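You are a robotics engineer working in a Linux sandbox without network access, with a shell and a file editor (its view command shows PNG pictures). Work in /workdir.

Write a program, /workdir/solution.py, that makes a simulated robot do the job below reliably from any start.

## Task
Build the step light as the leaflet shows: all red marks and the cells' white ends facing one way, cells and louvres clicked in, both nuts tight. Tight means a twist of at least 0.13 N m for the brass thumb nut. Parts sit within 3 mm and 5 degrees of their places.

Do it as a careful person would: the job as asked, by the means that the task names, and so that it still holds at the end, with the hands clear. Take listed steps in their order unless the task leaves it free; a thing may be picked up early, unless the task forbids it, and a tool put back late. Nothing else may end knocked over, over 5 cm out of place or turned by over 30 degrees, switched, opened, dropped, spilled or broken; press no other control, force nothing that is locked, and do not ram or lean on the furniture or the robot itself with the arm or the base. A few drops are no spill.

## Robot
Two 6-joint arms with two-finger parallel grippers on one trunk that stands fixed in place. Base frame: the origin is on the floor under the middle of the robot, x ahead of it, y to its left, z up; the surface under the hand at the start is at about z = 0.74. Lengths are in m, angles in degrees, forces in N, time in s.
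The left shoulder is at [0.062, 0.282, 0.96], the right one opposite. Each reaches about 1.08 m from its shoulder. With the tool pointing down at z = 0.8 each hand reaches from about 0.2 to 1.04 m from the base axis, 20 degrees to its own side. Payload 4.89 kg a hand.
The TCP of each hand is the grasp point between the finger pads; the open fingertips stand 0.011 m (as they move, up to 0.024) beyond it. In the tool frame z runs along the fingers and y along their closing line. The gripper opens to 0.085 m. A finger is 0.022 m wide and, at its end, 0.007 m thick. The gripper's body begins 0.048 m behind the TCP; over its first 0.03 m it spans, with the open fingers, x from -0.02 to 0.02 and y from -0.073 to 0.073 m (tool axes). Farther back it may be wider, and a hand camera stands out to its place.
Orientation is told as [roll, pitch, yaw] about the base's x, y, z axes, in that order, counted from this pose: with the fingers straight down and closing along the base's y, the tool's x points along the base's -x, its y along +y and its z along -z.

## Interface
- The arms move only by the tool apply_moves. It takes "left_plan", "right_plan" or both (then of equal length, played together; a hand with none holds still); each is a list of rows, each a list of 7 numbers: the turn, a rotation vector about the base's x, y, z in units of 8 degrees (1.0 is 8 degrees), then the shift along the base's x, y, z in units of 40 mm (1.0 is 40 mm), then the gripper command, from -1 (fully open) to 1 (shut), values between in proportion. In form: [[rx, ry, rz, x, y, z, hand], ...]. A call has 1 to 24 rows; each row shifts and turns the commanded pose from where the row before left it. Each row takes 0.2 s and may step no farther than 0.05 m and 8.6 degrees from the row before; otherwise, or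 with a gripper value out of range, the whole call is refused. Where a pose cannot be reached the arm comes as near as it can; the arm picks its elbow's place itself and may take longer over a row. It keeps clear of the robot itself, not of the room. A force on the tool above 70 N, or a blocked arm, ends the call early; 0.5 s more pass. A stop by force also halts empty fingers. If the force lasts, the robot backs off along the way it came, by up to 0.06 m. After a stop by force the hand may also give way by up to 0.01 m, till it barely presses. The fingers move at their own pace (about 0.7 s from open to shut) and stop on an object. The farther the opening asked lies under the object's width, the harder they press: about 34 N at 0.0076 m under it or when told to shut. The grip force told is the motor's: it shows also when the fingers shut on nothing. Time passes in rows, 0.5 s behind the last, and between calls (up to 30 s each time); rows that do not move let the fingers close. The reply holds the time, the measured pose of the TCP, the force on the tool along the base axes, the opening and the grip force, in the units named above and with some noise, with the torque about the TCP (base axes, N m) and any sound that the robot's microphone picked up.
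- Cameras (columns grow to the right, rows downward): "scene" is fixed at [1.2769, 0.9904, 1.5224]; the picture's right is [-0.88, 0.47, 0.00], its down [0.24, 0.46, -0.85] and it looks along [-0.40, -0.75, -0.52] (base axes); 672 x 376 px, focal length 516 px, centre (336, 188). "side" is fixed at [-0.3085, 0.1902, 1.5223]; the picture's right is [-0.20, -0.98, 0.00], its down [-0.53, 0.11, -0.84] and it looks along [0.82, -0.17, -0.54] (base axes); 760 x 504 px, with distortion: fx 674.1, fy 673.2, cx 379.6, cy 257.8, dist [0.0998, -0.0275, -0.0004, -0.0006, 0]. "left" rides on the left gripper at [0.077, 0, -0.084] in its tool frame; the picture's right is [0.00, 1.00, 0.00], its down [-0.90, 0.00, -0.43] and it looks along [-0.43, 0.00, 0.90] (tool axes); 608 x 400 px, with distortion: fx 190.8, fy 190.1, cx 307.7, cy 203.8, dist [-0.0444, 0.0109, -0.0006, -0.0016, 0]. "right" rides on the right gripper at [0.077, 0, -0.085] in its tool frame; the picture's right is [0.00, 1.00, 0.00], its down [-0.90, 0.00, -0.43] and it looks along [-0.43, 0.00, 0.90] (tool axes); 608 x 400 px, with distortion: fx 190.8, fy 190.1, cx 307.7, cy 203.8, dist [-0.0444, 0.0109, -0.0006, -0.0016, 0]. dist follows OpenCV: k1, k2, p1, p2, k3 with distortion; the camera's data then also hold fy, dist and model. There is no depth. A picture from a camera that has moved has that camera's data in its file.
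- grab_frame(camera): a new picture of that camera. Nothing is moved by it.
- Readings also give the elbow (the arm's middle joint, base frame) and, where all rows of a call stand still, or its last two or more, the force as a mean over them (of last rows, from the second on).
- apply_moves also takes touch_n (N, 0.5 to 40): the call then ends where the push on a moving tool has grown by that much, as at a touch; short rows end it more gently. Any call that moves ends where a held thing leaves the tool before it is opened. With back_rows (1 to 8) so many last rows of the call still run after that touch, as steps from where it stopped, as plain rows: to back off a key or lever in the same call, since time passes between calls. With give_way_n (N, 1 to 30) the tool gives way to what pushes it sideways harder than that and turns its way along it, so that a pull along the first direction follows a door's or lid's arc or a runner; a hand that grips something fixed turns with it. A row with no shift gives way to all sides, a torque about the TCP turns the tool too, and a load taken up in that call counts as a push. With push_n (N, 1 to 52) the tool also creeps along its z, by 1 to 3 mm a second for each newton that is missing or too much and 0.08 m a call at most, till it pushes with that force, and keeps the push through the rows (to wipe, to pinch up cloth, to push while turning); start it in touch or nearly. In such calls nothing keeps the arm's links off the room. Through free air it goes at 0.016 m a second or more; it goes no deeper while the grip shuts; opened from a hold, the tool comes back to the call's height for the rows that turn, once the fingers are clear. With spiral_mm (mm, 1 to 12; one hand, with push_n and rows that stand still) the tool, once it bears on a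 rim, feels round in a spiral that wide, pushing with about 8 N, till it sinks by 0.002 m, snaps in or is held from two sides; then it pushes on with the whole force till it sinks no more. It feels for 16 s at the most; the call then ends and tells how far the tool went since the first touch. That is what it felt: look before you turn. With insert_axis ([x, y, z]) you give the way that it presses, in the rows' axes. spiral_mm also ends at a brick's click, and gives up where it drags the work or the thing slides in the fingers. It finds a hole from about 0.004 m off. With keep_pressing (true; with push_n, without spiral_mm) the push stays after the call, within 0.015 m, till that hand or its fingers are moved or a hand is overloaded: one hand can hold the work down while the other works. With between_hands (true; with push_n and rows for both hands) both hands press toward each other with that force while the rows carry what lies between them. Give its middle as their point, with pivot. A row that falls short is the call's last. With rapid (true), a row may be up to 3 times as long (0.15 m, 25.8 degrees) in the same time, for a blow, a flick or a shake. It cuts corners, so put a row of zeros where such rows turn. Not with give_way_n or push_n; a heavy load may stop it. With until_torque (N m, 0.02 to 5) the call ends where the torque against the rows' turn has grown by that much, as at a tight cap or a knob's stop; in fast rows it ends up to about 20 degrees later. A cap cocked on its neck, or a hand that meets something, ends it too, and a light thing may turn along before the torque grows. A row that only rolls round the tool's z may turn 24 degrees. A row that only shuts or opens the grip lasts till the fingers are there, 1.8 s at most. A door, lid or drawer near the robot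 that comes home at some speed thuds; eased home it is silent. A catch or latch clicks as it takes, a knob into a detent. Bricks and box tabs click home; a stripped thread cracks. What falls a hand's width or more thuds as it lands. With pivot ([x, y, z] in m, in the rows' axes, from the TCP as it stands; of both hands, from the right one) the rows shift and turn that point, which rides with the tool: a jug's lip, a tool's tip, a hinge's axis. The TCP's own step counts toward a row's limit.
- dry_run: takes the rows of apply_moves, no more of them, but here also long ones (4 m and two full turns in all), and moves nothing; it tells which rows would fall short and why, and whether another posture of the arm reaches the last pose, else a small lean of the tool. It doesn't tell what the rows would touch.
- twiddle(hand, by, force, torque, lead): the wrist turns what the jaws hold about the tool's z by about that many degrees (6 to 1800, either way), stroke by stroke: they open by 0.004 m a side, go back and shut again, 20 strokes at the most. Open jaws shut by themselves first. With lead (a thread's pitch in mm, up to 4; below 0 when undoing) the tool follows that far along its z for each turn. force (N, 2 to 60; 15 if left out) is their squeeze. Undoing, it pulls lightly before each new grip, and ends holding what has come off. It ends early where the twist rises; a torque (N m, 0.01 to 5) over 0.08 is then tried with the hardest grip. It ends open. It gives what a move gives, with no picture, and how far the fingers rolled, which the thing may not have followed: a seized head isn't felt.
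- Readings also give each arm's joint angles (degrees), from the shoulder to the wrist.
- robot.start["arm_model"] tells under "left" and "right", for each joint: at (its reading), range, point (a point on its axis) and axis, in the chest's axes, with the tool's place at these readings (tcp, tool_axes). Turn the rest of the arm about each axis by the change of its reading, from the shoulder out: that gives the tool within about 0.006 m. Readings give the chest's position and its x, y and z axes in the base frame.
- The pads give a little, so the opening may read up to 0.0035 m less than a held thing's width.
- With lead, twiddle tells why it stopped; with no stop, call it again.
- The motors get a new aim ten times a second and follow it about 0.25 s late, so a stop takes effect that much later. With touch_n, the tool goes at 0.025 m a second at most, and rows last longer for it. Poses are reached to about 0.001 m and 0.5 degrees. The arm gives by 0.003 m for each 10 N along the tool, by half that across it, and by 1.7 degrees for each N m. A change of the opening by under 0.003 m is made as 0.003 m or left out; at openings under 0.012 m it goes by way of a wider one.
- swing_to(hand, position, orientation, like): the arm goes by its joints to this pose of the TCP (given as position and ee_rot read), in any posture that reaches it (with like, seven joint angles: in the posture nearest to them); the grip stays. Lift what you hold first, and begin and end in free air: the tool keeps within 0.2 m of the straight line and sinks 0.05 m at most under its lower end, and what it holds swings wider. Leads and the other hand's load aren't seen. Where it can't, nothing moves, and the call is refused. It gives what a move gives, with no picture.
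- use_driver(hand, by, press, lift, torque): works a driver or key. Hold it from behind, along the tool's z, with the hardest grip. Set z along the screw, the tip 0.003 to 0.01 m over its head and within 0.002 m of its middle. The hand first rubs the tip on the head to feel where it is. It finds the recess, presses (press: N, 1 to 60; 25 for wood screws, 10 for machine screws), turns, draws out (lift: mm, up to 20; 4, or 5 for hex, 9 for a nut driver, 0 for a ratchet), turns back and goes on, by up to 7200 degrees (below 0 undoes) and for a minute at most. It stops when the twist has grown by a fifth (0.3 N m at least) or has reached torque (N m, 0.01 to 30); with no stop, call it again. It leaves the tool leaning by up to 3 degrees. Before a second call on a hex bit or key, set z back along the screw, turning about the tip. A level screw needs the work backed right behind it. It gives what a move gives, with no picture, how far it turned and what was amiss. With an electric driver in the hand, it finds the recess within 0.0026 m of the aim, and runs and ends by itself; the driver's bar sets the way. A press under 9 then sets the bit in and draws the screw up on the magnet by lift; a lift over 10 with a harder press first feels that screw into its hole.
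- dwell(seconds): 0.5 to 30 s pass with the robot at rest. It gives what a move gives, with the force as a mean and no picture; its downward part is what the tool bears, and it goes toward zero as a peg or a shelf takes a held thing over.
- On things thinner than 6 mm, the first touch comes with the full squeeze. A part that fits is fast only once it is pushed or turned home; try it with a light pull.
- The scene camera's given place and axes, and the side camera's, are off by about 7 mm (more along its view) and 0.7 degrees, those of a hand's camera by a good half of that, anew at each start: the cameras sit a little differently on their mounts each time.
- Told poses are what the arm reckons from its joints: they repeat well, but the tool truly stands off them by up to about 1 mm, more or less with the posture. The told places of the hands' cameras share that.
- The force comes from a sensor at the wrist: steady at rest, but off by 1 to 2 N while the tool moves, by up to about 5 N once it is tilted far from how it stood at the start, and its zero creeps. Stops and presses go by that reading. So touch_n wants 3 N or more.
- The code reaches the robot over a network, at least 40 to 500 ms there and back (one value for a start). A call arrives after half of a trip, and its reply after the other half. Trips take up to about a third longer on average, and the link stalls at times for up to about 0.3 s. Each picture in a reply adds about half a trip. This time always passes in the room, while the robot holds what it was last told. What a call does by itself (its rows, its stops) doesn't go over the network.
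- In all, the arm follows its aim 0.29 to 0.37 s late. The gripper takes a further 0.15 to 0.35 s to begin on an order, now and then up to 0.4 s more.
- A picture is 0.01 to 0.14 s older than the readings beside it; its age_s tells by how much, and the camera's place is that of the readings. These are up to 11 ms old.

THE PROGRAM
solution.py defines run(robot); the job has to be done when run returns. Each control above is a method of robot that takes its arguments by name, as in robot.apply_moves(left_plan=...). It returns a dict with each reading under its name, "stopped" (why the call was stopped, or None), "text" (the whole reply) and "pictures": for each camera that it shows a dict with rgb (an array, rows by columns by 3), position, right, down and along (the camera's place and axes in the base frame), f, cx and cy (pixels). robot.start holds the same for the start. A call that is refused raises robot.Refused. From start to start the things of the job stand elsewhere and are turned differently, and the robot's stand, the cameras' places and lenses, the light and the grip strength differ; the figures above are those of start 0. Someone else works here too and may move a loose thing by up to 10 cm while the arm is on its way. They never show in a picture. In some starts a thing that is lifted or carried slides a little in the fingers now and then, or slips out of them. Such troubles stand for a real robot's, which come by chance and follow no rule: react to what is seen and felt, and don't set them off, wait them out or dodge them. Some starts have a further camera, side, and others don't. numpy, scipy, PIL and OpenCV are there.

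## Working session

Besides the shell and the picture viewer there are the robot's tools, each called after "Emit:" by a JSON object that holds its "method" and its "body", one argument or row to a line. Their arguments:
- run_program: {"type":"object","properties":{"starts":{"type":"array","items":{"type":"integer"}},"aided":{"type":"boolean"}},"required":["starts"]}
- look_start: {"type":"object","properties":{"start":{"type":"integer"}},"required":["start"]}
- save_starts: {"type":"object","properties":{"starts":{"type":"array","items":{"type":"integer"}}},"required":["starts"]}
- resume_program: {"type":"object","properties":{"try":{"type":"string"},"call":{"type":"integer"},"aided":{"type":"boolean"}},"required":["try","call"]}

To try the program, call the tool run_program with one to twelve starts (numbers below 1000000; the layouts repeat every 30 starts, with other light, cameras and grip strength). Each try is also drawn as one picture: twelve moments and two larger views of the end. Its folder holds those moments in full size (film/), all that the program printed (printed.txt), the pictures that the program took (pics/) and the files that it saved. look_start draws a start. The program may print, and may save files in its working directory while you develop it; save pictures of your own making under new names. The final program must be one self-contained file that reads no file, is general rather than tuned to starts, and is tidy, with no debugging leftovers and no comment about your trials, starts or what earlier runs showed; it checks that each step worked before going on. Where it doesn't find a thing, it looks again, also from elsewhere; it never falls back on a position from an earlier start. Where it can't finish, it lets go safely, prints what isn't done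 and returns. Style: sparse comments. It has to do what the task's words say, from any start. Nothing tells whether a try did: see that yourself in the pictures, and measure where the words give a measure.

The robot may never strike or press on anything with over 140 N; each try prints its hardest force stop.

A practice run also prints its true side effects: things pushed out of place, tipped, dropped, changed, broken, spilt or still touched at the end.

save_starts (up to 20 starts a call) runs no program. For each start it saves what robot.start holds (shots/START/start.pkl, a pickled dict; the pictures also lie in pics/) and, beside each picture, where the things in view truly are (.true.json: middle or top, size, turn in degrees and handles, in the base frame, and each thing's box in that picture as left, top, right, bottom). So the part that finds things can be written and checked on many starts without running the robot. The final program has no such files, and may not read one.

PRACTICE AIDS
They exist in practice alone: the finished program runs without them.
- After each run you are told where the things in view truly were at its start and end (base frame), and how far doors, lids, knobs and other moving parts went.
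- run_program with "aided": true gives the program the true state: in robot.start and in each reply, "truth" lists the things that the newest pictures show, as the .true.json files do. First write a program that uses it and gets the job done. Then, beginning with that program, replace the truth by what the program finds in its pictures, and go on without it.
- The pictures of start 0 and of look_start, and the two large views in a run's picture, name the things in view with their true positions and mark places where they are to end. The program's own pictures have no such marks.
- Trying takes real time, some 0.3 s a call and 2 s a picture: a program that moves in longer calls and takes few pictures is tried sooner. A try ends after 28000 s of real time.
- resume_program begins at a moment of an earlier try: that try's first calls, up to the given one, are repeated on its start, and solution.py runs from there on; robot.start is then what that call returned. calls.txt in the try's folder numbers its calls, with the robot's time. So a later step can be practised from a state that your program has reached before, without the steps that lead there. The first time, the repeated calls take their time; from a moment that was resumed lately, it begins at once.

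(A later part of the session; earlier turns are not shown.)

```bash
cd /workdir && cat src/60_table.py src/70_plan.py
```

```text
class Slot:
    """A part's place in the housing's frame.

    The part may first touch at mouth above its seat; stopped lower than inside, it has found its way in.
    """

    def __init__(self, kind, x, z, mouth, inside, clicks=False):
        self.kind, self.pose, self.mouth, self.inside, self.clicks = kind, pose(x, 0, z), mouth, inside, clicks


SLOTS = ([Slot(CELL, x, 8.0, 16, 17.5, clicks=True) for x in (-57, 0, 57)]
         + [Slot(BOARD, 0, 24.1, 20, 4), Slot(REFLECTOR, 0, 27.3, 17, 5), Slot(LENS, 0, 37.3, 7, 4), Slot(COVER, 0, 18.0, 14, 2.5)]
         + [Slot(LOUVRE, x, 48.0, 5, 2.8, clicks=True) for x in (-54, -18, 18, 54)]
         + [Slot(NUT, x, 48.0, 10, 7.7) for x in (-101, 101)])
BARE = Slot(RIM, 0, 0, 0, 0)


class Thing:
    def __init__(self, kind, T):
        self.kind, self.pose, self.in_hand = kind, T, None
        self.lost = self.shaken = self.doubted = False
        self.misses = []

    def on_rails(self):
        return self.kind.lies_at > 8 and abs(self.pose[2, 3] - TABLE - self.kind.lies_at) < 1.5 and tilt_of(self.pose) < 2


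class Relief:
    """How high the solids stand, on a grid of 2 mm."""

    def __init__(self, solids, margin):
        self.height = np.full((1000, 750), TABLE - 1, np.float32)
        blocks = [apply(T, corners(piece)) for T, boxes in solids for b in grown(boxes, (margin, margin, 0))
                  for piece in ([b] if T[2, 2] > 0.9999 else diced(b, 12))]
        for block in sorted(blocks, key=lambda points: points[:, 2].max()):
            cv2.fillConvexPoly(self.height, cv2.convexHull(self.cells(block)), float(block[:, 2].max()))

    @staticmethod
    def cells(points):
        return np.rint(points[:, :2] / 2 + [0, 500]).astype(np.int32).clip(0, [749, 999])

    def depth(self, points):
        """How deep the deepest of the points lies in a solid."""
        column, row = self.cells(points).T
        return (self.height[row, column] - points[:, 2]).max()

    def clear(self, points):
        return self.depth(points) < 0


class Table:
    """What is known of the table: the things on it, and the slots that are filled."""

    def __init__(self):
        self.things, self.filled, self.overview = [], [], []
        self.housing, self.play = None, np.eye(4)

    def add(self, kind, T):
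        self.things.append(Thing(kind, T))
        return self.things[-1]

    def all_of(self, kind):
        return [thing for thing in self.things if thing.kind is kind]

    def goal(self, slot):
        rides = slot is self.top() or slot.kind is LOUVRE
        return self.housing.pose @ (self.play if rides else np.eye(4)) @ slot.pose

    def solids(self, *without):
        standing = [thing for thing in self.things if thing not in without and thing.in_hand is None and not thing.lost]
        built = self.filled if self.housing in standing else []
        return [(thing.pose, thing.kind.boxes) for thing in standing] + [(self.goal(slot), slot.kind.boxes) for slot in built]

    def beside(self, thing):
        """The solids that may hide a part from close by."""
        return [(T, boxes) for T, boxes in self.solids(thing, *self.all_of(LEAFLET)) if apart(T, thing.pose) < 230]

    def relief(self, *without, margin=2.5):
        return Relief(self.solids(*without), margin)

    def sightings(self, kind, shots, z, centre=None, radius=380, least=0.3):
        """Where the pictures show the kind, as (likeness, pose), the surest first."""
        leaflets = [(thing.pose, LEAFLET.boxes) for thing in self.all_of(LEAFLET)]
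        found = []
        for shot in shots:
            eye = shot.camera[:3, 3]
            middle = (eye + 200 * shot.camera[:3, 2])[:2] if centre is None else centre
            found += [f for f in search(kind, [shot], middle, radius, z, 6, least) if not blocked(eye, f[1][None, :3, 3], leaflets)[0]]
        found.sort(key=lambda f: -f[0])
        merged = []
        while found:
            score, T = found[0]
            same = [f for f in found if apart(f[1], T) < 22]
            found = [f for f in found if apart(f[1], T) >= 22]
            T[:2, 3] = np.mean([U[:2, 3] for other, U in same if other > score - 0.15], axis=0)
            merged.append((score + 0.2 * sum(f[0] for f in same[1:3]), T))
        return sorted(merged, key=lambda f: -f[0])

    def free_places(self, thing):
        """Poses on the bare table with room round the part, the nearest first."""
        x, y = [g.ravel() for g in np.meshgrid(np.arange(350, 950, 25.0), np.arange(-600, 601, 25.0))]
        yaws = yaw_of(thing.pose) + np.array(sorted(range(-165, 181, 15), key=abs))
        length, width = thing.kind.size[:2] / 2 + 24
        ground = lattice(box(-length, length, -width, width, 0, 0), 18)
        bare = np.hstack([share("wood", ground, self.overview, placings(x, y, TABLE, [yaw])) for yaw in yaws]) > 0.93
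        relief = self.relief(thing)
        cost = np.hypot(x - thing.pose[0, 3], y - thing.pose[1, 3])[:, None] + abs(yaws - yaws[0])
        for i, k in sorted(np.argwhere(bare), key=lambda index: cost[tuple(index)]):
            T = pose(x[i], y[i], TABLE, yaws[k])
            if relief.clear(apply(T, ground)):
                yield T

    def slides(self, thing):
        """For each way that a part can be drawn, the shifts along it and the poses in which it would then lie."""
        T, relief, rails = thing.pose, self.relief(thing), inv(self.all_of(PLATE_REST)[0].pose)
        length, width = thing.kind.size[:2] / 2
        underside = lattice(box(-length, length, -width, width, 1.5, 1.5), 10)
        touching = max(0, relief.depth(apply(T, underside))) if tilt_of(T) > 2 else 0
        for angle in (90, 270, 0, 180, 45, 135, 225, 315):
            stops = []
            for shift in np.outer(np.arange(12, 150, 12), pose(yaw=yaw_of(T) + angle)[:3, 0]):
                U = shifted(T, *shift)
                if relief.depth(apply(U, underside)) > touching or (thing.on_rails() and (abs((rails @ U)[:2, 3]) > [25, 80]).any()):
                    break
                U = U if thing.on_rails() else levelled(U, TABLE)
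                if relief.clear(apply(U, underside)):
                    stops.append((shift, U))
            yield stops

    def measure(self, thing, shots):
        """The pose in which the pictures show a loose part near where it should be, if they do."""
        kind, T, solids = thing.kind, thing.pose, self.beside(thing)
        if thing.shaken:
            fits = [fit_askew(kind, U, shots, solids) for U in (settle(kind, shots, T)[1], T)]
        else:
            found = [U for _, U in search(kind, shots, T[:2, 3], 20, T[2, 3], least=0.3)]
            found = [min(kind.turns(U), key=lambda U: abs(wrap(yaw_of(U) - yaw_of(T)))) for U in found]
            fits = [Fit(kind, U, shots, ON_TABLE, solids, sweep=(3, 3, 0, 0, 0, 4)) for U in found]
        fit = max(fits, key=lambda fit: fit.support, default=None)
        if not fit or fit.support < 0.4:
            return None
        return fit.pose if kind.period else fit.pose @ pose(yaw=yaw_of(T) - yaw_of(fit.pose))

    def top(self):
        """The slot of the part by which the assembly is seen best."""
        return next((slot for slot in self.filled[::-1] if slot.kind in (REFLECTOR, LENS, COVER)), BARE)

    def posts(self):
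        return self.housing.pose, HOUSING.boxes[2:]

    def register(self, shots):
        """Measures where the assembly stands; returns how far off its ends may be, if it was seen where expected."""
        top = self.top()
        above = [(self.goal(slot), grown(slot.kind.boxes, (2, 2, 0))) for slot in self.filled if slot.pose[2, 3] > top.pose[2, 3] + 20]
        others = self.solids(self.housing, *self.all_of(LEAFLET))
        fit = Fit(top.kind, self.goal(top), shots, ON_TABLE, [*others, *above, self.posts()], sweep=(4, 4, 0, 0, 0, 2))
        if fit.support < 0.5:
            return np.inf
        doubt = np.linalg.norm(fit.error[[0, 1, 5]] * [1, 1, np.radians(100)])
        if doubt < 0.8:
            self.housing.pose = fit.pose @ inv(self.play @ top.pose)
        return doubt

    def seated(self, slot, shots):
        """Whether the pictures show the part in its slot."""
        T = self.goal(slot)
        if not slot.kind.long:
            return share(*slot.kind.looks[0], shots, T) > 0.5
        fit = Fit(slot.kind, T, shots, (3, 3, 3, 0.01, 3, 4), [self.posts()], sweep=(4, 4, 0, 0, 0, 2))
        ends = apply(inv(T) @ fit.pose, spots((-93, 93), (0,), 0))
        return fit.support > 0.5 and abs(ends[:, 2]).max() < 0.45 * slot.mouth

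    def note_play(self, shots):
        """Measures from above how the part just put on lies within its play on the pins or studs."""
        slot, self.play = self.filled[-1], np.eye(4)
        if slot.kind is not COVER:
            rim = Fit(RIM, self.housing.pose, shots, ON_TABLE, [(self.goal(slot), grown(slot.kind.boxes, 2))], sweep=(4, 4, 0, 0, 0, 2))
            if rim.support > 0.6:
                self.housing.pose = rim.pose
        if slot is self.top():
            before = self.housing.pose
            self.register(shots)
            change = untwist(inv(before) @ self.housing.pose)
            self.play = pose(*change[:2].clip(-0.6, 0.6), 0, change[5].clip(-0.35, 0.35))
            self.housing.pose = self.housing.pose @ inv(self.play)


STEEPEST = 35


class Way:
    """A way to take a part: hand, grip and opening, the part's pose as it is counted, and the hand's pose in its frame."""

    def __init__(self, cost, hand, grip, opening, T, hold):
        self.cost, self.hand, self.grip, self.opening, self.pose, self.hold = cost, hand, grip, opening, T, hold


@functools.lru_cache(maxsize=None)
def holds(grip, lean):
    """Poses of the hand in the part's frame, each with how awkward it is. A leaning pad grips near its low corner."""
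    found = []
    for pitch, shift, yaw in itertools.product(range(-lean, lean + 1, 5), grip.shifts, grip.yaws):
        sine = np.sin(np.radians(pitch))
        tips = grip.tips + (11 - 12 * abs(sine)) * abs(sine)
        hold = pose(yaw=yaw) @ pose(shift, 0, tips, pitch=pitch) @ pose(-12 * sine, 0, fingertip(grip.width))
        found.append((abs(pitch) + abs(shift) / 3, hold))
    return found


def within_reach(hand, G, spare=6):
    return hand.reaches(G, spare) and hand.reaches(shifted(G, z=HEADROOM), spare)


def fits(hand, G, opening, relief, spare=6):
    return within_reach(hand, G, spare) and relief.clear(hand.body(G, opening))


def unrolled(kind, T):
    """In the frame of a rolled part, a frame that is up to 20 degrees nearer level and as low as its low edge."""
    middle = pose(z=kind.size[2] / 2)
    S = middle @ pose(roll=-np.clip(np.degrees(np.arctan2(T[2, 1], T[2, 2])), -20, 20)) @ inv(middle)
    return S @ pose(z=apply(inv(S), corners(kind.boxes[0]))[:, 2].min())


def ways_to_take(hand, thing, T, grip, relief, loosely=False):
    """The ways to take a part that lies at T. Taken loosely, it is only fit to be laid down elsewhere."""
    found, away = [], apart(hand.aim, hand.home) < 20
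    for U, (cost, hold) in itertools.product(thing.kind.turns(T), holds(grip, STEEPEST if loosely else grip.lean)):
        for extra, hold in [(0, hold)] + ([(4, unrolled(thing.kind, U) @ hold)] if loosely and abs(U[2, 1]) > 0.1 else []):
            G = U @ hold
            if not within_reach(hand, G) or any(apart(G, M) < 12 and abs(G[:3, 1] @ M[:3, 1]) > 0.99 for M in thing.misses):
                continue
            beneath = relief.depth(hand.body(G, grip.width))
            for opening in (grip.width + 16, grip.width + 7):
                beside = relief.depth(hand.body(G, opening)) + fingertip(grip.width) - fingertip(opening)
                lift = max(0, beside + 1.2, beneath + 1.2)
                if lift < grip.leeway:
                    stretch, roll, _ = hand.posture(G)
                    extra += abs(roll) / 40 + max(0, stretch - 770) / 15 + 4 * away + 2 * lift + grip.width + 16 - opening
                    found.append(Way(cost + extra, hand, grip, opening, U, shifted(hold, z=lift if beneath > beside + 1 else 0)))
                    break
    return found


def best_way(ways, goal, relief):
    """The easiest of the ways by which the part can also be put at the goal."""
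    ways = sorted(ways, key=lambda way: way.cost + abs(way.hand.posture(goal @ way.hold)[1]) / 40)
    return next((way for way in ways if fits(way.hand, goal @ way.hold, way.grip.width + 10, relief, 12)), None)


def pressing_pose(hand, start, end, relief):
    """A pose in which the shut fingers' tip touches the start, and from which it can go on to the end."""
    axis = np.cross([0, 0, 1], hand.inward(pose(*start)))
    facing = np.degrees(np.arctan2(*-hand.inward(pose(*start))[1::-1]))
    for lean, turn in itertools.product(range(0, 50, 5), (0, 90, -90, 160, -160, 135, -135)):
        G = twist(np.r_[0, 0, 0, lean * axis]) @ pose(yaw=facing + turn)
        tip = apply(G, corners(box(-11, 11, -7, 7, -24, -24)))
        lowest = tip[tip[:, 2] < tip[:, 2].min() + 1.5]
        G[:3, 3] = start - np.r_[lowest[:, :2].mean(0), lowest[:, 2].min()]
        if all(fits(hand, shifted(G, *k * (end - start) + [0, 0, 2]), 0, relief, 3) for k in np.linspace(0, 1, 4)):
            return G
    return None


def nudges():
    """Offsets for the tries at a slot: first where it is seen, then also round about."""
    for k in itertools.count():
        yield pose(*pose(yaw=137.5 * k)[:2, 0] * (0.7 if k > 1 and k % 4 else 0))
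```

```bash
cd /workdir && cat src/80_job.py
```

```text
class Builder:
    def __init__(self, robot):
        self.hands = [Hand(robot, "left"), Hand(robot, "right")]
        self.table = Table()
        self.nudges = nudges()

    # Moving about

    def travel(self, hand, goal):
        for other in self.hands:
            if other is not hand:
                self.park(other)
        self.go(hand, goal)

    def park(self, hand):
        if apart(hand.aim, hand.home) > 20:
            self.go(hand, hand.home)

    def go(self, hand, goal):
        """Rises, then goes to above the goal by a way that is clear."""
        start, goal = hand.raised(hand.aim), hand.raised(goal)
        relief = self.table.relief(margin=0)
        first, last = [shifted(T, *120 * hand.inward(T) + [0, 0, 30]) for T in (start, goal)]
        for via in ([], [first], [last], [first, last], [first, pose(520, 150 * hand.side, 950), last]):
            stops = [start, *via, goal]
            path = [hand.raised(T) for A, B in zip(stops, stops[1:]) for T in hand.line(A, B)]
            if all(hand.reaches(T) and relief.clear(np.vstack([hand.body(T, hand.opening), apply(T, hand.load_points())]))
                   for T in path):
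                rise = hand.line(hand.aim, start, 25) if start[2, 3] > hand.aim[2, 3] + 2 else []
                return hand.glide(rise + path)
        raise Trouble(f"no clear way for the {hand.name} hand")

    def views(self, hand, poses):
        """Pictures from those of the poses that can be reached."""
        shots, relief = [], self.table.relief(margin=8)
        for T in poses:
            T = hand.drawn_in(hand.raised(T))
            if T is not None and relief.clear(np.vstack([hand.body(T, hand.opening), apply(T, hand.load_points())])):
                self.travel(hand, T)
                shots.append(hand.look())
        return shots

    def nearest_hand(self, T):
        return min(self.hands, key=lambda hand: np.linalg.norm(hand.shoulder - T[:3, 3]))

    def viewpoint(self, hand, T, yaw, height):
        """An upright pose over a place; if that is too far, the hand looks sideways from nearer by."""
        V = pose(*T[:2, 3], TABLE + height, yaw)
        if hand.drawn_in(V, 35) is None:
            heading = hand.posture(V)[2]
            V = pose(*T[:2, 3], TABLE + height + 20, heading + (90 if wrap(yaw - heading) > 0 else -90))
        return V

    # Finding things

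    def look_round(self, offset=0):
        shots = []
        for hand in self.hands[::-1]:
            hand.asked = WIDE_OPEN
            y = hand.side * (230 + offset)
            shots += self.views(hand, [pose(520, y, 1060), pose(740, y, 1060), pose(850, y, 1060, pitch=-15)])
        return shots

    def discover(self, kind, count):
        """Finds the things of a kind in the overview, looking again from elsewhere if some are missing."""
        table = self.table
        for offset in (-130, 130, None):
            if kind is LEAFLET:
                found = search(LEAFLET, table.overview, (800, 0), 750, TABLE)
            else:
                found = table.sightings(kind, table.overview, TABLE + kind.lies_at)
            relief = table.relief(margin=5)
            found = [T for score, T in found if score > 0.68 and relief.clear(T[None, :3, 3])][:count]
            if len(found) == count:
                return [table.add(kind, T) for T in found]
            if offset:
                table.overview += self.look_round(offset)
        raise Trouble(f"not every {kind.name} was found")

    def survey(self):
        table = self.table
        table.overview = self.look_round()
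        self.discover(LEAFLET, 1)
        table.housing, = self.discover(HOUSING, 1)
        cover, = self.discover(COVER, 1)
        for hand in self.hands:
            self.tune(hand, [table.housing, cover])
        table.things.remove(cover)
        for shot in table.overview:
            shot.plan_view = None
        for kind in (COVER, CELL, BOARD, REFLECTOR, LENS, LOUVRE, NUT):
            self.discover(kind, sum(slot.kind is kind for slot in SLOTS))
        for rest, kinds in ((CELL_REST, [CELL]), (PLATE_REST, [BOARD, REFLECTOR, LENS])):
            poses = [thing.pose for thing in table.things if thing.kind in kinds]
            table.add(rest, pose(*np.mean(poses, axis=0)[:2, 3], TABLE, yaw_of(poses[0])))

    def tune(self, hand, things):
        """Calibrates a hand's camera on the housing or, failing that, on the cover."""
        for thing in things:
            G = min((thing.pose, thing.pose @ pose(yaw=180)), key=lambda T: abs(hand.posture(T)[1]))
            shots = self.views(hand, [G @ V for V in CALIBRATION_VIEWS])
            found = search(thing.kind, shots[:2], G[:2, 3], 130, TABLE, least=0.5) if len(shots) > 3 else []
            if found and calibrate(hand, thing, found[0][1], shots, self.table.beside(thing)):
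                return

    def inspect(self, hand, thing, yaw):
        """Measures a loose part from close above; one that may not lie flat, from two sides."""
        kind, T = thing.kind, thing.pose
        V = self.viewpoint(hand, T, yaw, 95 + kind.size[2] / 2 + max(0, T[2, 3] - TABLE - 10))
        shots = self.views(hand, [V @ pose(y=y) for y in ((-40, 40) if thing.shaken else (0,))])
        found = self.table.measure(thing, shots) if shots else None
        if found is None:
            thing.lost = True
            raise Trouble(f"the {kind.name} is not where it was")
        thing.pose, thing.shaken = found, False
        change = untwist(inv(T) @ thing.pose)
        if np.linalg.norm(change[:3]) > 12 or np.linalg.norm(change[3:]) > 12:
            raise Trouble(f"the {kind.name} lies otherwise than expected")
        return shots

    def find_again(self, thing):
        """Looks for a part round where it was last, then wherever the whole table shows something like it."""
        table = self.table
        kind, seat = thing.kind, np.eye(4)
        if thing is table.housing and table.top().kind is COVER:
            kind, seat = COVER, table.top().pose
        known = [other.pose for other in table.all_of(kind) if other is not thing and not other.lost]
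        known += [table.goal(slot) for slot in table.filled if slot.kind is thing.kind]
        new = lambda U: all(apart(U, K) > 11 or abs(U[2, 3] - K[2, 3]) > 11 for K in known)

        def places():
            yield thing.pose, 0
            for _, U in [f for f in table.sightings(kind, self.look_round(), TABLE + 5) if new(f[1])][:3]:
                yield U, 60
            yield thing.pose, -70

        for T, turn in places():
            hand = self.nearest_hand(T)
            hand.asked = WIDE_OPEN
            V = self.viewpoint(hand, T, hand.posture(T)[2] + turn, 170)
            shots = self.views(hand, [V @ pose(30, y) for y in (-55, 55)])
            if len(shots) < 2:
                continue
            if thing is table.housing:
                found = [(score, U @ inv(seat)) for score, U in search(kind, shots, T[:2, 3], 170, TABLE + seat[2, 3], clutter=0.5)]
            else:
                fits = [(score, fit_askew(kind, U, shots, ())) for score, U in search_askew(kind, shots, T[:2, 3], 170)]
                found = [(score * fit.support, fit.pose) for score, fit in fits if new(fit.pose)]
            score, U = max(found, key=lambda f: f[0], default=(0, None))
            if score > 0.25:
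                thing.pose, thing.lost, thing.shaken = U, False, thing is not table.housing
                return self.check_neighbours(thing, shots)
        raise Trouble(f"the {thing.kind.name} cannot be found")

    def check_neighbours(self, thing, shots):
        """Measures the long parts again that a fallen one may have knocked."""
        for other in self.table.things:
            if other.kind.long and other.kind.grips and other not in (thing, self.table.housing) and apart(other.pose, thing.pose) < 150:
                other.shaken = True
                found = self.table.measure(other, shots)
                other.pose = other.pose if found is None else found

    # Taking and putting down

    def pick(self, thing, way):
        hand, kind, grip = way.hand, thing.kind, way.grip
        hand.asked, hand.grip = way.opening, grip
        thing.pose = way.pose
        shots = self.inspect(hand, thing, yaw_of(way.pose @ way.hold))
        over = pose(z=kind.size[2] - grip.tips + 8) @ way.hold
        self.travel(hand, thing.pose @ over)
        blocked_early = hand.feel(thing.pose @ over, 6, 5)
        shots.append(hand.look())
        fit = Fit(kind, thing.pose, shots[-1:], ON_TABLE, self.table.beside(thing), sweep=(2, 2, 0, 0, 0, 2))
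        if blocked_early or fit.support < 0.35 or apart(fit.pose, thing.pose) > 5:
            thing.lost = True
            raise Trouble(f"the {kind.name} is no longer under the hand")
        thing.pose = Fit(kind, fit.pose, shots, ON_TABLE, self.table.beside(thing)).pose
        G = thing.pose @ way.hold
        hand.aim = hand.at.copy()
        hand.feel(G, 6, 4, first=hand.line(hand.aim, thing.pose @ over, 4, 2))
        early = hand.at[2, 3] - G[2, 3]
        if 1 < early < grip.leeway:
            hand.aim = hand.at.copy()
            hand.follow([shifted(hand.aim, z=fingertip(grip.width) - fingertip(way.opening) - 1)])
        if early < grip.leeway:
            hand.set_fingers(grip.width - 9)
        if not hand.holding():
            hand.set_fingers(way.opening)
            thing.lost = True
            thing.misses.append(G)
            raise Trouble(f"the fingers did not get the {kind.name}")
        seen = inv(hand.at) @ thing.pose
        lean, yaw = lean_and_yaw(seen)
        thing.in_hand = pose(seen[0, 3], 0, seen[2, 3], pitch=lean[1]) @ pose(yaw=90 * round(yaw / 90))
        hand.load = thing

    def release(self, hand):
        thing, hand.load = hand.load, None
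        thing.pose, thing.in_hand = hand.at @ thing.in_hand, None
        hand.set_fingers(hand.grip.width + 10)
        hand.glide(hand.line(hand.aim, hand.raised(hand.aim), 20))

    def set_down(self, hand, T):
        thing = hand.load
        G = T @ inv(thing.in_hand)
        self.travel(hand, G)
        if not hand.feel(shifted(G, z=8), 5, 5):
            hand.feel(shifted(G, z=-3), 5, 2)
        hand.ease()
        self.release(hand)
        thing.pose = levelled(thing.pose, T[2, 3])

    def way_into(self, slot, thing, T, reliefs):
        ways = [way for hand in self.hands if hand.calibrated for way in ways_to_take(hand, thing, T, slot.kind.grips[0], reliefs[0])]
        return best_way(ways, self.table.goal(slot), reliefs[1])

    def ways_to_move(self, thing, T, relief):
        ways = []
        for hand, grip in itertools.product(self.hands, thing.kind.grips):
            ways += sorted(ways_to_take(hand, thing, T, grip, relief, loosely=True), key=lambda way: way.cost)[:4]
        return [way for way in ways if way.cost < min(other.cost for other in ways) + 12]

    def relay(self, thing, will_do):
        """Moves a part to the nearest free place that will do; returns whether there is one."""
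        relief = self.table.relief(thing)
        ways = self.ways_to_move(thing, thing.pose, relief)
        for T in self.table.free_places(thing) if ways else []:
            way = best_way(ways, shifted(T, z=12), relief)
            if way and will_do(T):
                self.pick(thing, way)
                self.set_down(way.hand, T)
                return True
        return False

    def plan_slide(self, thing, will_do):
        """The shortest slide to well within where it will do, as the hand, its pose, the shift and the part's end."""
        T, size, relief, plans = thing.pose, thing.kind.size, self.table.relief(thing), []
        hands = sorted(self.hands, key=lambda hand: hand is not self.nearest_hand(T))
        for stops in self.table.slides(thing):
            first = next((k for k, (_, U) in enumerate(stops) if will_do(U)), None)
            if first is not None:
                plans.append((np.linalg.norm(stops[first][0]), *stops[first:first + 3][-1]))
        for (_, shift, U), hand in itertools.product(sorted(plans, key=lambda plan: plan[0]), hands):
            start = apply(T, [0, np.copysign(max(0, size[1] / 2 - 11), shift @ T[:3, 1]), size[2]])
            G = pressing_pose(hand, start, start + shift, relief)
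            if G is not None:
                return hand, G, shift, U
        return None

    def slide(self, thing, will_do):
        """Draws a part with the fingertips to where it will do; returns whether there is such a place."""
        plan = self.plan_slide(thing, will_do)
        if plan:
            hand = plan[0]
            hand.asked = WIDE_OPEN
            self.inspect(hand, thing, hand.posture(thing.pose)[2] + 1)
            plan = self.plan_slide(thing, will_do)
        if not plan:
            return False
        hand, G, shift, end = plan
        hand.asked, slope = 0, np.sin(np.radians(tilt_of(thing.pose)))
        self.travel(hand, G)
        if not hand.feel(shifted(G, z=6 + 14 * slope), 5, 5) and hand.feel(shifted(G, z=-5), 4, 1.5):
            pressed = shifted(hand.at, z=-2)
            hand.follow([pressed, pressed] + hand.line(pressed, shifted(pressed, *shift), 7), **({"push_n": 6} if slope > 0.05 else {}))
            hand.aim, thing.pose, thing.shaken = hand.at.copy(), end, slope > 0.05
        self.go(hand, hand.aim)
        hand.asked = WIDE_OPEN
        self.inspect(hand, thing, yaw_of(hand.aim))
        return True

    def fetch(self, slot):
        """Takes a part for the slot, having brought it within reach if need be; returns the hand."""
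        table = self.table
        for _ in range(4):
            reliefs = {thing: (table.relief(thing), table.relief(table.housing, thing)) for thing in table.all_of(slot.kind)}
            options = [(self.way_into(slot, thing, thing.pose, reliefs[thing]), thing) for thing in reliefs]
            way, thing = min(options, key=lambda option: option[0].cost if option[0] else np.inf)
            if way:
                self.pick(thing, way)
                return way.hand
            handy = lambda T: self.way_into(slot, thing, T, reliefs[thing])
            movable = lambda T: self.ways_to_move(thing, T, reliefs[thing][0])
            means = (self.slide, self.relay) if thing.on_rails() else (self.relay, self.slide)
            if not (any(move(thing, handy) for move in means) or self.slide(thing, movable)):
                thing.lost, thing.misses = True, []
                break
        raise Trouble(f"the {slot.kind.name} cannot be brought within reach")

    def make_workable(self):
        """Moves the housing if one of its slots is beyond the arms."""
        table = self.table
        relief = table.relief(*[thing for thing in table.things if thing.kind is not LEAFLET])
        by_plates = self.nearest_hand(table.all_of(PLATE_REST)[0].pose)

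        def workable(B, spare):
            return all(any(hand.calibrated and fits(hand, B @ slot.pose @ hold, slot.kind.grips[0].width, relief, spare)
                           for hand in ([by_plates] if slot.kind.lies_at > 8 else self.hands) for _, hold in holds(slot.kind.grips[0], 0))
                       for slot in SLOTS[len(table.filled):][::-1])

        if not workable(table.housing.pose, 14) and not self.relay(table.housing, lambda B: workable(B, 40)):
            raise Trouble("the housing cannot be brought within reach")

    # Building

    def sight(self, hand, slot):
        """Measures the assembly from both sides, and how the load sits in the fingers."""
        table, thing = self.table, hand.load
        G = slot.pose @ inv(thing.in_hand)
        lean, yaw = lean_and_yaw(G)
        facing = np.sign(G[0, 0])
        G = twist(np.r_[G[0, 3] if G[0, 3] * facing > 80 else 0, 0, G[2, 3], lean.clip(-8, 8)]) @ pose(yaw=yaw)
        aside = 82 if slot.kind.long else 60
        shots = []
        for back, y in ((0, aside), (30, aside + 25)):
            poses = [table.housing.pose @ shifted(G, -facing * back, s * y, 5) for s in (-1, 1)]
            shots += self.views(hand, sorted(poses, key=lambda T: apart(T, hand.aim)))
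            if shots:
                self.check_load(hand, shots[-2:])
            doubt = table.register(shots)
            if doubt < 0.3:
                return
        if doubt > 0.8:
            table.housing.lost = True
            raise Trouble("the housing is not where it was")

    def check_load(self, hand, shots):
        thing = hand.load
        kind = thing.kind
        if not hand.holding():
            raise Trouble(f"the {kind.name} has left the fingers")
        spread = (3, 0.5, 1, 0.3, 1.5, 0.4) if kind.long else (2, 0.4, 0.05, 0.05, 0.05, 0.4)
        found = [(Fit(kind, shot.tool @ thing.in_hand, [shot], spread, sweep=(3, 0, 0, 0, 0, 0)), shot) for shot in shots]
        fit, shot = found[-1] if found[-1][0].support > 0.8 * found[0][0].support else found[0]
        slip = untwist(inv(shot.tool @ thing.in_hand) @ fit.pose)
        if fit.support < 0.4 or (not kind.long and np.linalg.norm(slip[:3]) > 1.6):
            raise Trouble(f"the {kind.name} has slid in the fingers")
        thing.in_hand = inv(shot.tool) @ fit.pose

    def lower(self, hand, G, slot):
        """Lowers the load into its slot, with the hand at G when it is seated; returns whether it went in."""
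        upright = tilt_of(G) < 1.5
        gap = lambda: hand.at[2, 3] - G[2, 3]
        mark = lambda: G if upright else shifted(G, z=gap())
        down = lambda T, height: shifted(T, *(T[:3, 2] if upright else np.array([0, 0, 1])) * (height - gap()))
        self.travel(hand, G)
        hand.trim(mark())
        clicks = hand.clicks
        if not hand.feel(down(hand.at, slot.mouth + 3), 8, 5):
            hand.aim = hand.at.copy()
            lined_up = hand.at @ pose(*np.round((inv(hand.at) @ mark())[:2, 3]))
            hand.feel(down(lined_up, -4), 8, 2, first=[lined_up])
        if not -2 < gap() < slot.inside:
            return False
        for force in (20, 32) if slot.clicks else ():
            if hand.clicks == clicks or gap() > 1.5:
                hand.ease()
                hand.feel(down(hand.at, -0.3 * force), force, 3)
        hand.ease()
        return not slot.clicks or (hand.clicks > clicks and gap() < 2.5)

    def tighten(self, hand, G):
        """Runs the nut down and tightens it."""
        height, turns = hand.at[2, 3] - G[2, 3], 0.0
        nut, hand.load = hand.load, None
        nut.pose, nut.in_hand = G @ nut.in_hand, None
        for _ in range(6):
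            text = hand.twiddle(by=720, force=15, torque=NUT_TORQUE, lead=1.0)["text"]
            turns += float(re.search(r"fingers rolled: (-?[\d.]+)", text).group(1)) / 360
            if "rose to the torque" in text:
                break
            hand.glide(hand.line(hand.aim, shifted(G, z=max(0, height - turns))))
        hand.glide(hand.line(hand.aim, hand.raised(hand.aim), 20))
        return "rose to the torque" in text and turns > 3

    def put_in(self, slot):
        """Fetches a part and puts it into the slot; returns the hand and the part."""
        hand = self.fetch(slot)
        thing = hand.load
        for _ in range(5):
            self.sight(hand, slot)
            G = self.table.goal(slot) @ next(self.nudges) @ inv(thing.in_hand)
            if self.lower(hand, G, slot):
                break
            hand.ease()
        else:
            raise Trouble(f"the {slot.kind.name} does not go in")
        if slot.kind is not NUT:
            self.release(hand)
        elif not self.tighten(hand, G):
            thing.lost = True
            raise Trouble("the nut does not tighten")
        return hand, thing

    def fill(self, slot):
        table = self.table
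        for thing in table.all_of(slot.kind):
            if thing.lost:
                self.find_again(thing)
        hand, thing = self.nearest_hand(table.housing.pose), table.all_of(slot.kind)[0]
        in_place = any(abs(untwist(inv(table.goal(slot)) @ T)).max() < 4 for T in slot.kind.turns(thing.pose))
        if not (slot.kind.long and in_place and thing.shaken and not thing.doubted):
            hand, thing = self.put_in(slot)
        above = min((table.housing.pose, table.housing.pose @ pose(yaw=180)), key=lambda T: abs(wrap(yaw_of(T) - yaw_of(hand.aim))))
        shots = self.views(hand, [above]) if slot.kind.long else []
        shots = shots or [hand.look()]
        thing.doubted = not table.seated(slot, shots)
        if thing.doubted:
            thing.lost = table.housing.lost = True
            raise Trouble(f"the {slot.kind.name} is not seen in its place")
        table.things.remove(thing)
        table.filled.append(slot)
        if slot.kind.long:
            table.note_play(shots)

    def empty_hands(self):
        """Puts back what a hand still holds, or notes that it has fallen."""
        for hand in self.hands:
            thing = hand.load
            if thing:
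                hand.set_fingers(hand.asked)
                if hand.holding():
                    self.put_back(hand)
                else:
                    thing.pose = levelled(hand.at @ thing.in_hand, TABLE)
                    hand.load, thing.in_hand, thing.lost = None, None, True
            if hand.raised(hand.aim)[2, 3] > hand.aim[2, 3] + 2:
                hand.glide(hand.line(hand.aim, hand.raised(hand.aim), 20))

    def put_back(self, hand):
        """Sets the load down where it lay or, if it did not lie flat there, on the bare table."""
        thing, relief = hand.load, self.table.relief()
        T = thing.pose
        if tilt_of(T) > 1 or T[2, 3] > TABLE + thing.kind.lies_at + 0.5:
            places = self.table.free_places(thing)
            T = next((U for U in places if fits(hand, shifted(U, z=12) @ inv(thing.in_hand), hand.grip.width + 10, relief)), T)
        self.set_down(hand, T)

    def persist(self, step, *arguments):
        """Tries a step several times, tidying up in between."""
        for attempt in range(14):
            try:
                self.empty_hands()
                if self.table.housing.lost:
                    self.find_again(self.table.housing)
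                    self.make_workable()
                return step(*arguments)
            except Trouble as trouble:
                print(f"{trouble}; trying again" if attempt < 13 else trouble)
        raise Trouble("giving up")

    def build(self):
        self.survey()
        self.persist(self.make_workable)
        for slot in SLOTS:
            self.nudges = nudges()
            self.persist(self.fill, slot)

    def finish(self):
        self.empty_hands()
        for hand in self.hands:
            self.park(hand)


def run(robot):
    builder = Builder(robot)
    for stage in (builder.build, builder.finish):
        try:
            stage()
        except (Trouble, robot.Refused) as trouble:
            print(trouble)
    missing = [slot.kind.name for slot in SLOTS if slot not in builder.table.filled]
    print("Not done: " + ", ".join(missing) if missing else "The step light is built.")
```

```bash
cd /workdir && cat devlog.py dv.py xdrop.py xf.py stats.py tr.sh build.py ed.py; cat tmp/v1.py tmp/v3.py tmp/vf.py; ls runs | tail -5; df -h /workdir | tail -1
```

```text
import pickle,types,traceback,time as _time
np.set_printoptions(suppress=True,linewidth=250,precision=2)
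def brief(T): return np.round(np.r_[T[:3,3],yaw_of(T),lean_and_yaw(T)[0][:2]],2)
SPY=[None]
def say(*a):
    if SPY[0]: SPY[0].say(*a)
class Spy:
    """Development proxy: logs calls and keeps pictures."""
    def __init__(s,robot):
        s.r=robot; s.start=robot.start; s.Refused=robot.Refused; s.n=0; s.f=open('trace.txt','w'); s.shots=[]; s.truth=robot.start.get('truth'); s.inject=None; SPY[0]=s
    def say(s,*a):
        print(f'[{s.n}]',*a,file=s.f,flush=True)
    def __getattr__(s,name):
        def call(**k):
            s.n+=1
            cut=None
            if s.inject is not None and name=='apply_moves':
                key='left_plan' if 'left_plan' in k else 'right_plan'; cut,g=s.inject; s.inject=None
                k[key]=[r[:6]+[g if i>=cut else r[6]] for i,r in enumerate(k[key][:cut+3])]
                s.say('INJECT at row',cut)
            r=getattr(s.r,name)(**k)
            if cut is not None: r=dict(r,stopped='injected',text=r['text']+'\nleft the tool (injected)')
            if r.get('truth') is not None: s.truth=r['truth']
            if name!='grab_frame':
                h=k.get('hand') or ('left' if 'left_plan' in k else 'right')
                o={a:b for a,b in k.items() if not a.endswith('plan')}
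                rows=len(k.get(h+'_plan',[]))
                extra=[l[:170] for l in r['text'].split('\n') if l.strip() and not l.startswith(('clock','left_','right_','chest','left joints','right joints','stops so far'))]
                g=lambda key:r.get(h+'_'+key)
                s.say('   ',name[:5],h[0],rows,o or '',f"t={r.get('clock')}",np.round(1000*np.array(g('position')),1),g('ee_rot'),'F',g('mean force') or g('ft_force'),'M',g('torque'),'w',round(1000*g('gripper_width'),1),g('gripper_force'),' | '.join(extra).replace('the force on the tool changed by as much as was asked; the commanded pose now lies on the row','TOUCH').split("TOUCH's")[0])
            else: s.say('    frame',k['camera'],'#',len(s.shots))
            return r
        return call
def look(self):
    r=self.robot.grab_frame(camera=self.name)['pictures'][self.name]
    load=self.load and (self.load.kind.name,self.load.in_hand.copy())
    pic=dict(r); pic['rgb']=cv2.imencode('.jpg',r['rgb'],[cv2.IMWRITE_JPEG_QUALITY,97,cv2.IMWRITE_JPEG_SAMPLING_FACTOR,cv2.IMWRITE_JPEG_SAMPLING_FACTOR_444])[1]
    self.robot.shots.append(dict(hand=self.name,pic=pic,opening=self.opening,mount=self.mount,fix=self.lens_fix.copy(),load=load,call=self.robot.n,aim=self.aim.copy(),at=self.at.copy(),truth=self.robot.truth))
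    s=Shot(r,self); s.index=len(self.robot.shots)-1
    return s
Hand.look=look
FITS=[]
_fit=Fit.__init__
def fit_init(self,kind,guess,shots,spread,solids=(),sweep=None):
    _fit(self,kind,guess,shots,spread,solids,sweep)
    ids=[getattr(s,'index',None) for s in shots]
    FITS.append(dict(kind=kind.name,guess=guess,shots=ids,spread=spread,solids=list(solids),sweep=sweep,pose=self.pose,support=self.support))
    if spread[0]!=4.0: say('  fit',len(FITS)-1,kind.name,ids,brief(self.pose),'d',untwist(inv(guess)@self.pose),'sup %.2f n %d'%(self.support,self.count),'err',self.error[[0,1,5]])
Fit.__init__=fit_init
def _show(a):
    if isinstance(a,Hand): return a.name
    if isinstance(a,Thing): return a.kind.name+str(brief(a.pose))
    if isinstance(a,Slot): return f'{a.kind.name}@{a.pose[0,3]:.0f}'
    if isinstance(a,Kind): return a.name
    if isinstance(a,Way): return f'{a.hand.name} cost {a.cost:.1f} hold {brief(a.hold)}'
    if isinstance(a,np.ndarray) and a.shape==(4,4): return str(brief(a))
    if isinstance(a,list): return ' '.join(_show(b) for b in a if isinstance(b,Thing))
    return '' if callable(a) else str(a)[:40]
def _wrap(name):
    f=getattr(Builder,name)
    def g(self,*a):
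        say(name.upper(),*map(_show,a))
        try: r=f(self,*a)
        except Trouble as t:
            say('TROUBLE in',name,t); raise
        if name=='lower': say(' lower ->',r,untwist(inv(a[1])@a[0].at))
        elif name=='find_again': say(' found',_show(a[0]))
        elif name=='tune': say(' tuned',a[0].calibrated,untwist(a[0].lens_fix),*map(_show,a[1]))
        elif r is not None: say(' ',name,'->',_show(r))
        return r
    setattr(Builder,name,g)
for _n in ('fill','pick','relay','slide','set_down','find_again','lower','tighten','tune','discover','check_neighbours'): _wrap(_n)
_trim=Hand.trim
def trim(self,goal):
    _trim(self,goal); say(' trimmed',untwist(inv(self.at)@goal))
Hand.trim=trim
_share=share
def share(m,p,s,T):
    r=_share(m,p,s,T)
    if T.ndim==2: say(' shows',m,'%.2f'%r)
    return r
_askew=search_askew
def search_askew(k,s,*a):
    r=_askew(k,s,*a); say(' askew',[x.index for x in s],*['%.2f %s'%(f[0],brief(f[1])) for f in r[:3]]); return r
_seated=Table.seated
def seated(t,a,b):
    r=_seated(t,a,b); say(' seated',r); return r
Table.seated=seated
_np=Table.note_play
def note_play(t,s):
    _np(t,s); say(' play',untwist(t.play)[[0,1,5]])
Table.note_play=note_play
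_register=Table.register
def register(t,s):
    r=_register(t,s); say(' doubt %.2f'%r); return r
Table.register=register
def spied(job):
    def run(robot):
        s=Spy(robot)
        try: job(s)
        except Exception:
            say(traceback.format_exc()); print(traceback.format_exc()[-600:])
        finally:
            pickle.dump(s.shots,open('log.pkl','wb')); pickle.dump(FITS,open('fits.pkl','wb'))
    return run
import json,glob,pickle,types,numpy as np,cv2
import core
from core import *
from PIL import Image, ImageDraw
from mont import mont,crop
KIND={'housing':'housing','board':'board','reflector':'reflector','lens':'lens','cover':'cover','cell':'cell','nut':'nut','louvre':'louvre','leaflet':'leaflet'}
def truth(s):
    T={}
    for f in sorted(glob.glob(f'shots/{s%30}/pics/*.true.json')):
        for t in json.load(open(f))['things']:
            k=KIND.get(t['name'].split()[-1],t['name'])
            T[(k,tuple(t['centre']))]=(k,pose(t['centre'][0]*1e3,t['centre'][1]*1e3,t['foot_top_z'][0]*1e3,t['yaw']))
    return list(T.values())
def shot(l,hands):
    h=hands.setdefault(l['hand'],types.SimpleNamespace(name=l['hand'],mount=l['mount'],lens_fix=np.eye(4),load=None))
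    h.at=camera_pose(l['pic'])@inv(l['mount']); h.opening=l['opening']; h.load=l.get('load')
    s=Shot(l['pic'],h); s.raw=l['pic']['rgb']; return s
def survey_shots(s):
    H={}; return [shot(l,H) for l in pickle.load(open(f'runs/007_start{s}/log.pkl','rb'))]
KINDS={k.name:k for k in (HOUSING,COVER,BOARD,REFLECTOR,LENS,CELL,LOUVRE,NUT,LEAFLET,RIM)}
def overlay(S,items,bx=None,sc=3,gamma=0.7,pad=25):
    pts=[]
    for kind,T in items:
        if kind.edges:
            r=kind.edges(apply(inv(T),S.camera[:3,3])); P=apply(T,r[:,:3]); P=P[S.sees(P)]
        else: P=apply(T,np.vstack([p for m,p in kind.looks]))
        pts.append(S.project(P))
    pts=np.vstack(pts) if pts else np.zeros((0,2))
    if bx is None: bx=(*np.maximum(pts.min(0)-pad,0).astype(int),*np.minimum(pts.max(0)+pad,[608,400]).astype(int))
    im=crop(S.raw,tuple(int(v) for v in bx),sc,gamma); d=ImageDraw.Draw(im)
    for u,v in (pts+0.5-bx[:2])*sc: d.ellipse([u-.7,v-.7,u+.7,v+.7],fill=(0,255,255))
    return im
def hands_of(s):
    r=types.SimpleNamespace(start=pickle.load(open(f'shots/{s}/start.pkl','rb')))
    return {n:Hand(r,n) for n in('left','right')}
def close_ups():
    H=hands_of(0); S=[]
    for l in pickle.load(open('runs/004_start0/log.pkl','rb')):
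        H[l['hand']].note(l['read']); s=Shot(l['pic'],H[l['hand']]); s.raw=l['pic']['rgb']; S.append(s)
    return S
def brief(T): return np.round(np.r_[T[:3,3],yaw_of(T),lean_and_yaw(T)[0][:2]],2)
np.set_printoptions(suppress=True,linewidth=200,precision=2)
class logged:
    def __init__(s,run):
        s.L=pickle.load(open((glob.glob(f'runs/{run}/log.pkl')+glob.glob(f'runs/*{run}*/log.pkl'))[0],'rb')); s.C={}
    def __len__(s): return len(s.L)
    def __getitem__(s,i):
        if isinstance(i,slice): return [s[k] for k in range(len(s.L))[i]]
        if i not in s.C:
            if len(s.C)>24: s.C.pop(next(iter(s.C)))
            l=s.L[i]; pic=dict(l['pic']); pic['rgb']=cv2.imdecode(pic['rgb'],1)
            load=l['load'] and types.SimpleNamespace(kind=KINDS[l['load'][0]],in_hand=l['load'][1])
            h=types.SimpleNamespace(name=l['hand'],mount=l['mount'],lens_fix=l['fix'],load=load,opening=l['opening'],at=l['at'])
            x=s.C[i]=Shot(pic,h); x.raw=pic['rgb']; x.info=l; x.load=load; x.index=i
        return s.C[i]
def resid(kind,T,shots,key,solids=(),width=2.0):
    """mean outward offset in mm, grouped by key(point,outward)"""
    out={}
    for s in shots:
        rows=kind.edges(apply(inv(T),s.camera[:3,3])); rows=rows[s.sees(apply(T,rows[:,:3]),[(T,kind.boxes[1:]),*solids])]
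        v=EdgeView(kind,T,s,solids,5)
        if not v.count: continue
        off,w=v.match(width)
        for r,o,ww,n,p in zip(rows,off,w,v.normal,v.pixels):
            k=key(r)
            if k is None: continue
            name,d=k; sc=(s.project(apply(T,[r[:3]+0.1*np.array(d)]))[0]-p)@n/0.1
            if abs(sc)>0.3: out.setdefault(name,[]).append((o/sc,ww))
    return {k:(round(float(np.median(np.array(v)[:,0])),2),round(float(np.std(np.array(v)[:,0])),2),round(float(np.mean(np.array(v)[:,1])),1),len(v)) for k,v in sorted(out.items())}
CHANCE={'cell':0.2,'board':0.5,'reflector':0.5,'lens':0.5,'cover':0.4,'louvre':0.2,'nut':0.3}
RNG=[None]; PLAN={}
_fill=Builder.fill
def fill(self,slot):
    if RNG[0] is None: RNG[0]=np.random.default_rng(int(abs(SPY[0].start['pictures']['scene']['position'][0])*1e7))
    if slot not in PLAN:
        PLAN[slot]=1; PLAN['left']=RNG[0].choice([0,0,0,0,1,2]) if RNG[0].random()<CHANCE[slot.kind.name] else None
    return _fill(self,slot)
Builder.fill=fill
_glide=Hand.glide
def glide(self,poses):
    if self.load and PLAN.get('left') is not None and len(poses)>2 and apart(poses[0],poses[-1])>25:
        if PLAN['left']==0:
            n=min(len(poses),21); SPY[0].inject=(int(RNG[0].integers(min(3,n-2),n)),1-2*min(85,self.grip.width+6)/WIDE_OPEN); PLAN['left']=None
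        else: PLAN['left']-=1
    return _glide(self,poses)
Hand.glide=glide
run=spied(run)
run=spied(run)
import sys,glob,re,collections
# per-run summary of lowerings and troubles
for d in sorted(glob.glob(f'runs/{sys.argv[1]}_start*'),key=lambda s:int(s.split('start')[1])):
    try: L=open(d+'/trace.txt').read().split('\n')
    except OSError: print(d,'no trace'); continue
    out=[];cur=None;t=0
    for l in L:
        m=re.search(r' t=([\d.]+)',l)
        if m: t=m.group(1)
        m=re.search(r'LOWER .* (\w+)@(-?\d+)',l)
        if m: cur=m.group(1)[:3]
        m=re.search(r'lower -> (\w+) \[(.*)\]',l)
        if m: out.append(cur+('' if m.group(1)=='True' else '!%.0f'%float(m.group(2).split()[2])))
        m=re.search(r'^\[(\d+)\] TROUBLE in (?:fill|make_workable) (.*)',l)
        if m: out.append('<%s:%s>'%(m.group(1),'SLIP' if 'left the tool' in l else m.group(2).replace('the ','')[:44]))
        if 'INJECT' in l: out.append('INJ')
        if 'Traceback' in l: out.append('CRASH')
        if re.search(r'\] (RELAY|SLIDE|RESCUE)',l): out.append(re.search(r'\] (\w+)',l).group(1).lower())
    o=[]
    for x in out:
        if o and o[-1][0]==x: o[-1][1]+=1
        else: o.append([x,1])
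    s=' '.join(x if n==1 else f'{x}x{n}' for x,n in o)
    print(d[5:],f't={t}',open(d+'/printed.txt').read().strip().split('\n')[-1][:50],'|',s[:int(sys.argv[2]) if len(sys.argv)>2 else 420])
#!/bin/bash
# tr.sh RUN from to [grep -v pattern] [width]
awk -v a=$2 -v b=$3 -F'[][]' '$2>=a && $2<=b' runs/$1/trace.txt | grep -v "${4:-NOTHING}" | sed 's/  */ /g' | cut -c1-${5:-210}
import glob,sys
s=''.join(open(f).read() for f in sorted(glob.glob('src/*.py')))
open('core.py','w').write(s)
for n in sys.argv[1:]: s+='\n\n'+open(n+'.py').read()
open('solution.py','w').write(s)
def sub(f,a,b,n=1):
    f=f if '/' in f or f.endswith('.py') else __import__('glob').glob(f'/workdir/src/{f}*')[0]
    s=open(f).read(); assert s.count(a)>=1,(f,a); assert n!=1 or s.count(a)==1,(f,a,s.count(a)); open(f,'w').write(s.replace(a,b))
def between(f,a,b,new):
    """replace from marker a up to (not including) marker b"""
    f=f if '/' in f or f.endswith('.py') else __import__('glob').glob(f'/workdir/src/{f}*')[0]
    s=open(f).read(); i=s.index(a); j=s.index(b,i+1) if b else len(s); open(f,'w').write(s[:i]+new+s[j:])
import sys; sys.path.insert(0,'/workdir')
from dv import *
run=sys.argv[1]; ids=[int(a) for a in sys.argv[2:]]
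S=logged(run)
mont([crop(S[i].raw,(0,0,608,400),1.3,0.8) for i in ids],2,'tmp/a.png',ids)
import sys; sys.path.insert(0,'/workdir')
from dv import *
ims=[];lab=[];C={}
for a in sys.argv[1:]:
    r,ids=a.split(':'); S=logged(r)
    for i in ids.split(','): ims.append(crop(S[int(i)].raw,(100,0,510,340),1.25,0.8)); lab.append(r+':'+i)
mont(ims,3,'tmp/a.png',lab)
import sys; sys.path.insert(0,'/workdir')
from dv import *
def fitview(run,i,which=None,sc=2.2,bx=(120,0,490,330),T=None):
    S=CACHE.setdefault(run,None) or logged(run); CACHE[run]=S
    f=pickle.load(open(f'runs/{run}/fits.pkl','rb'))[i]; K=KINDS[f['kind']]; out=[]
    T=f['pose'] if T is None else T
    for j in (f['shots'] if which is None else [f['shots'][w] for w in which]):
        s=S[j]; v=EdgeView(K,T,s,f['solids'],3)
        im=crop(s.raw,bx,sc,0.75); d=ImageDraw.Draw(im)
        if v.count:
            off,w=v.match(1.0)
            for (u,q),o,ww in zip((v.pixels+0.5-bx[:2])*sc,off,w): d.ellipse([u-1,q-1,u+1,q+1],fill=(0,255,0) if abs(o)<0.8 and ww>0.3 else (255,0,255) if ww>0.3 else (0,255,255))
        out.append(im)
    return out
CACHE={}
if __name__=='__main__':
    ims=[];a=sys.argv[1:]
    for run,i in zip(a[::2],a[1::2]): ims+=fitview(run,int(i))[:2]
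    mont(ims,2,'tmp/a.png')
018_start79
018_start80
018_start81
018_start82
018_start83
/dev/vda        252G  3.6G   78G   5% /
```

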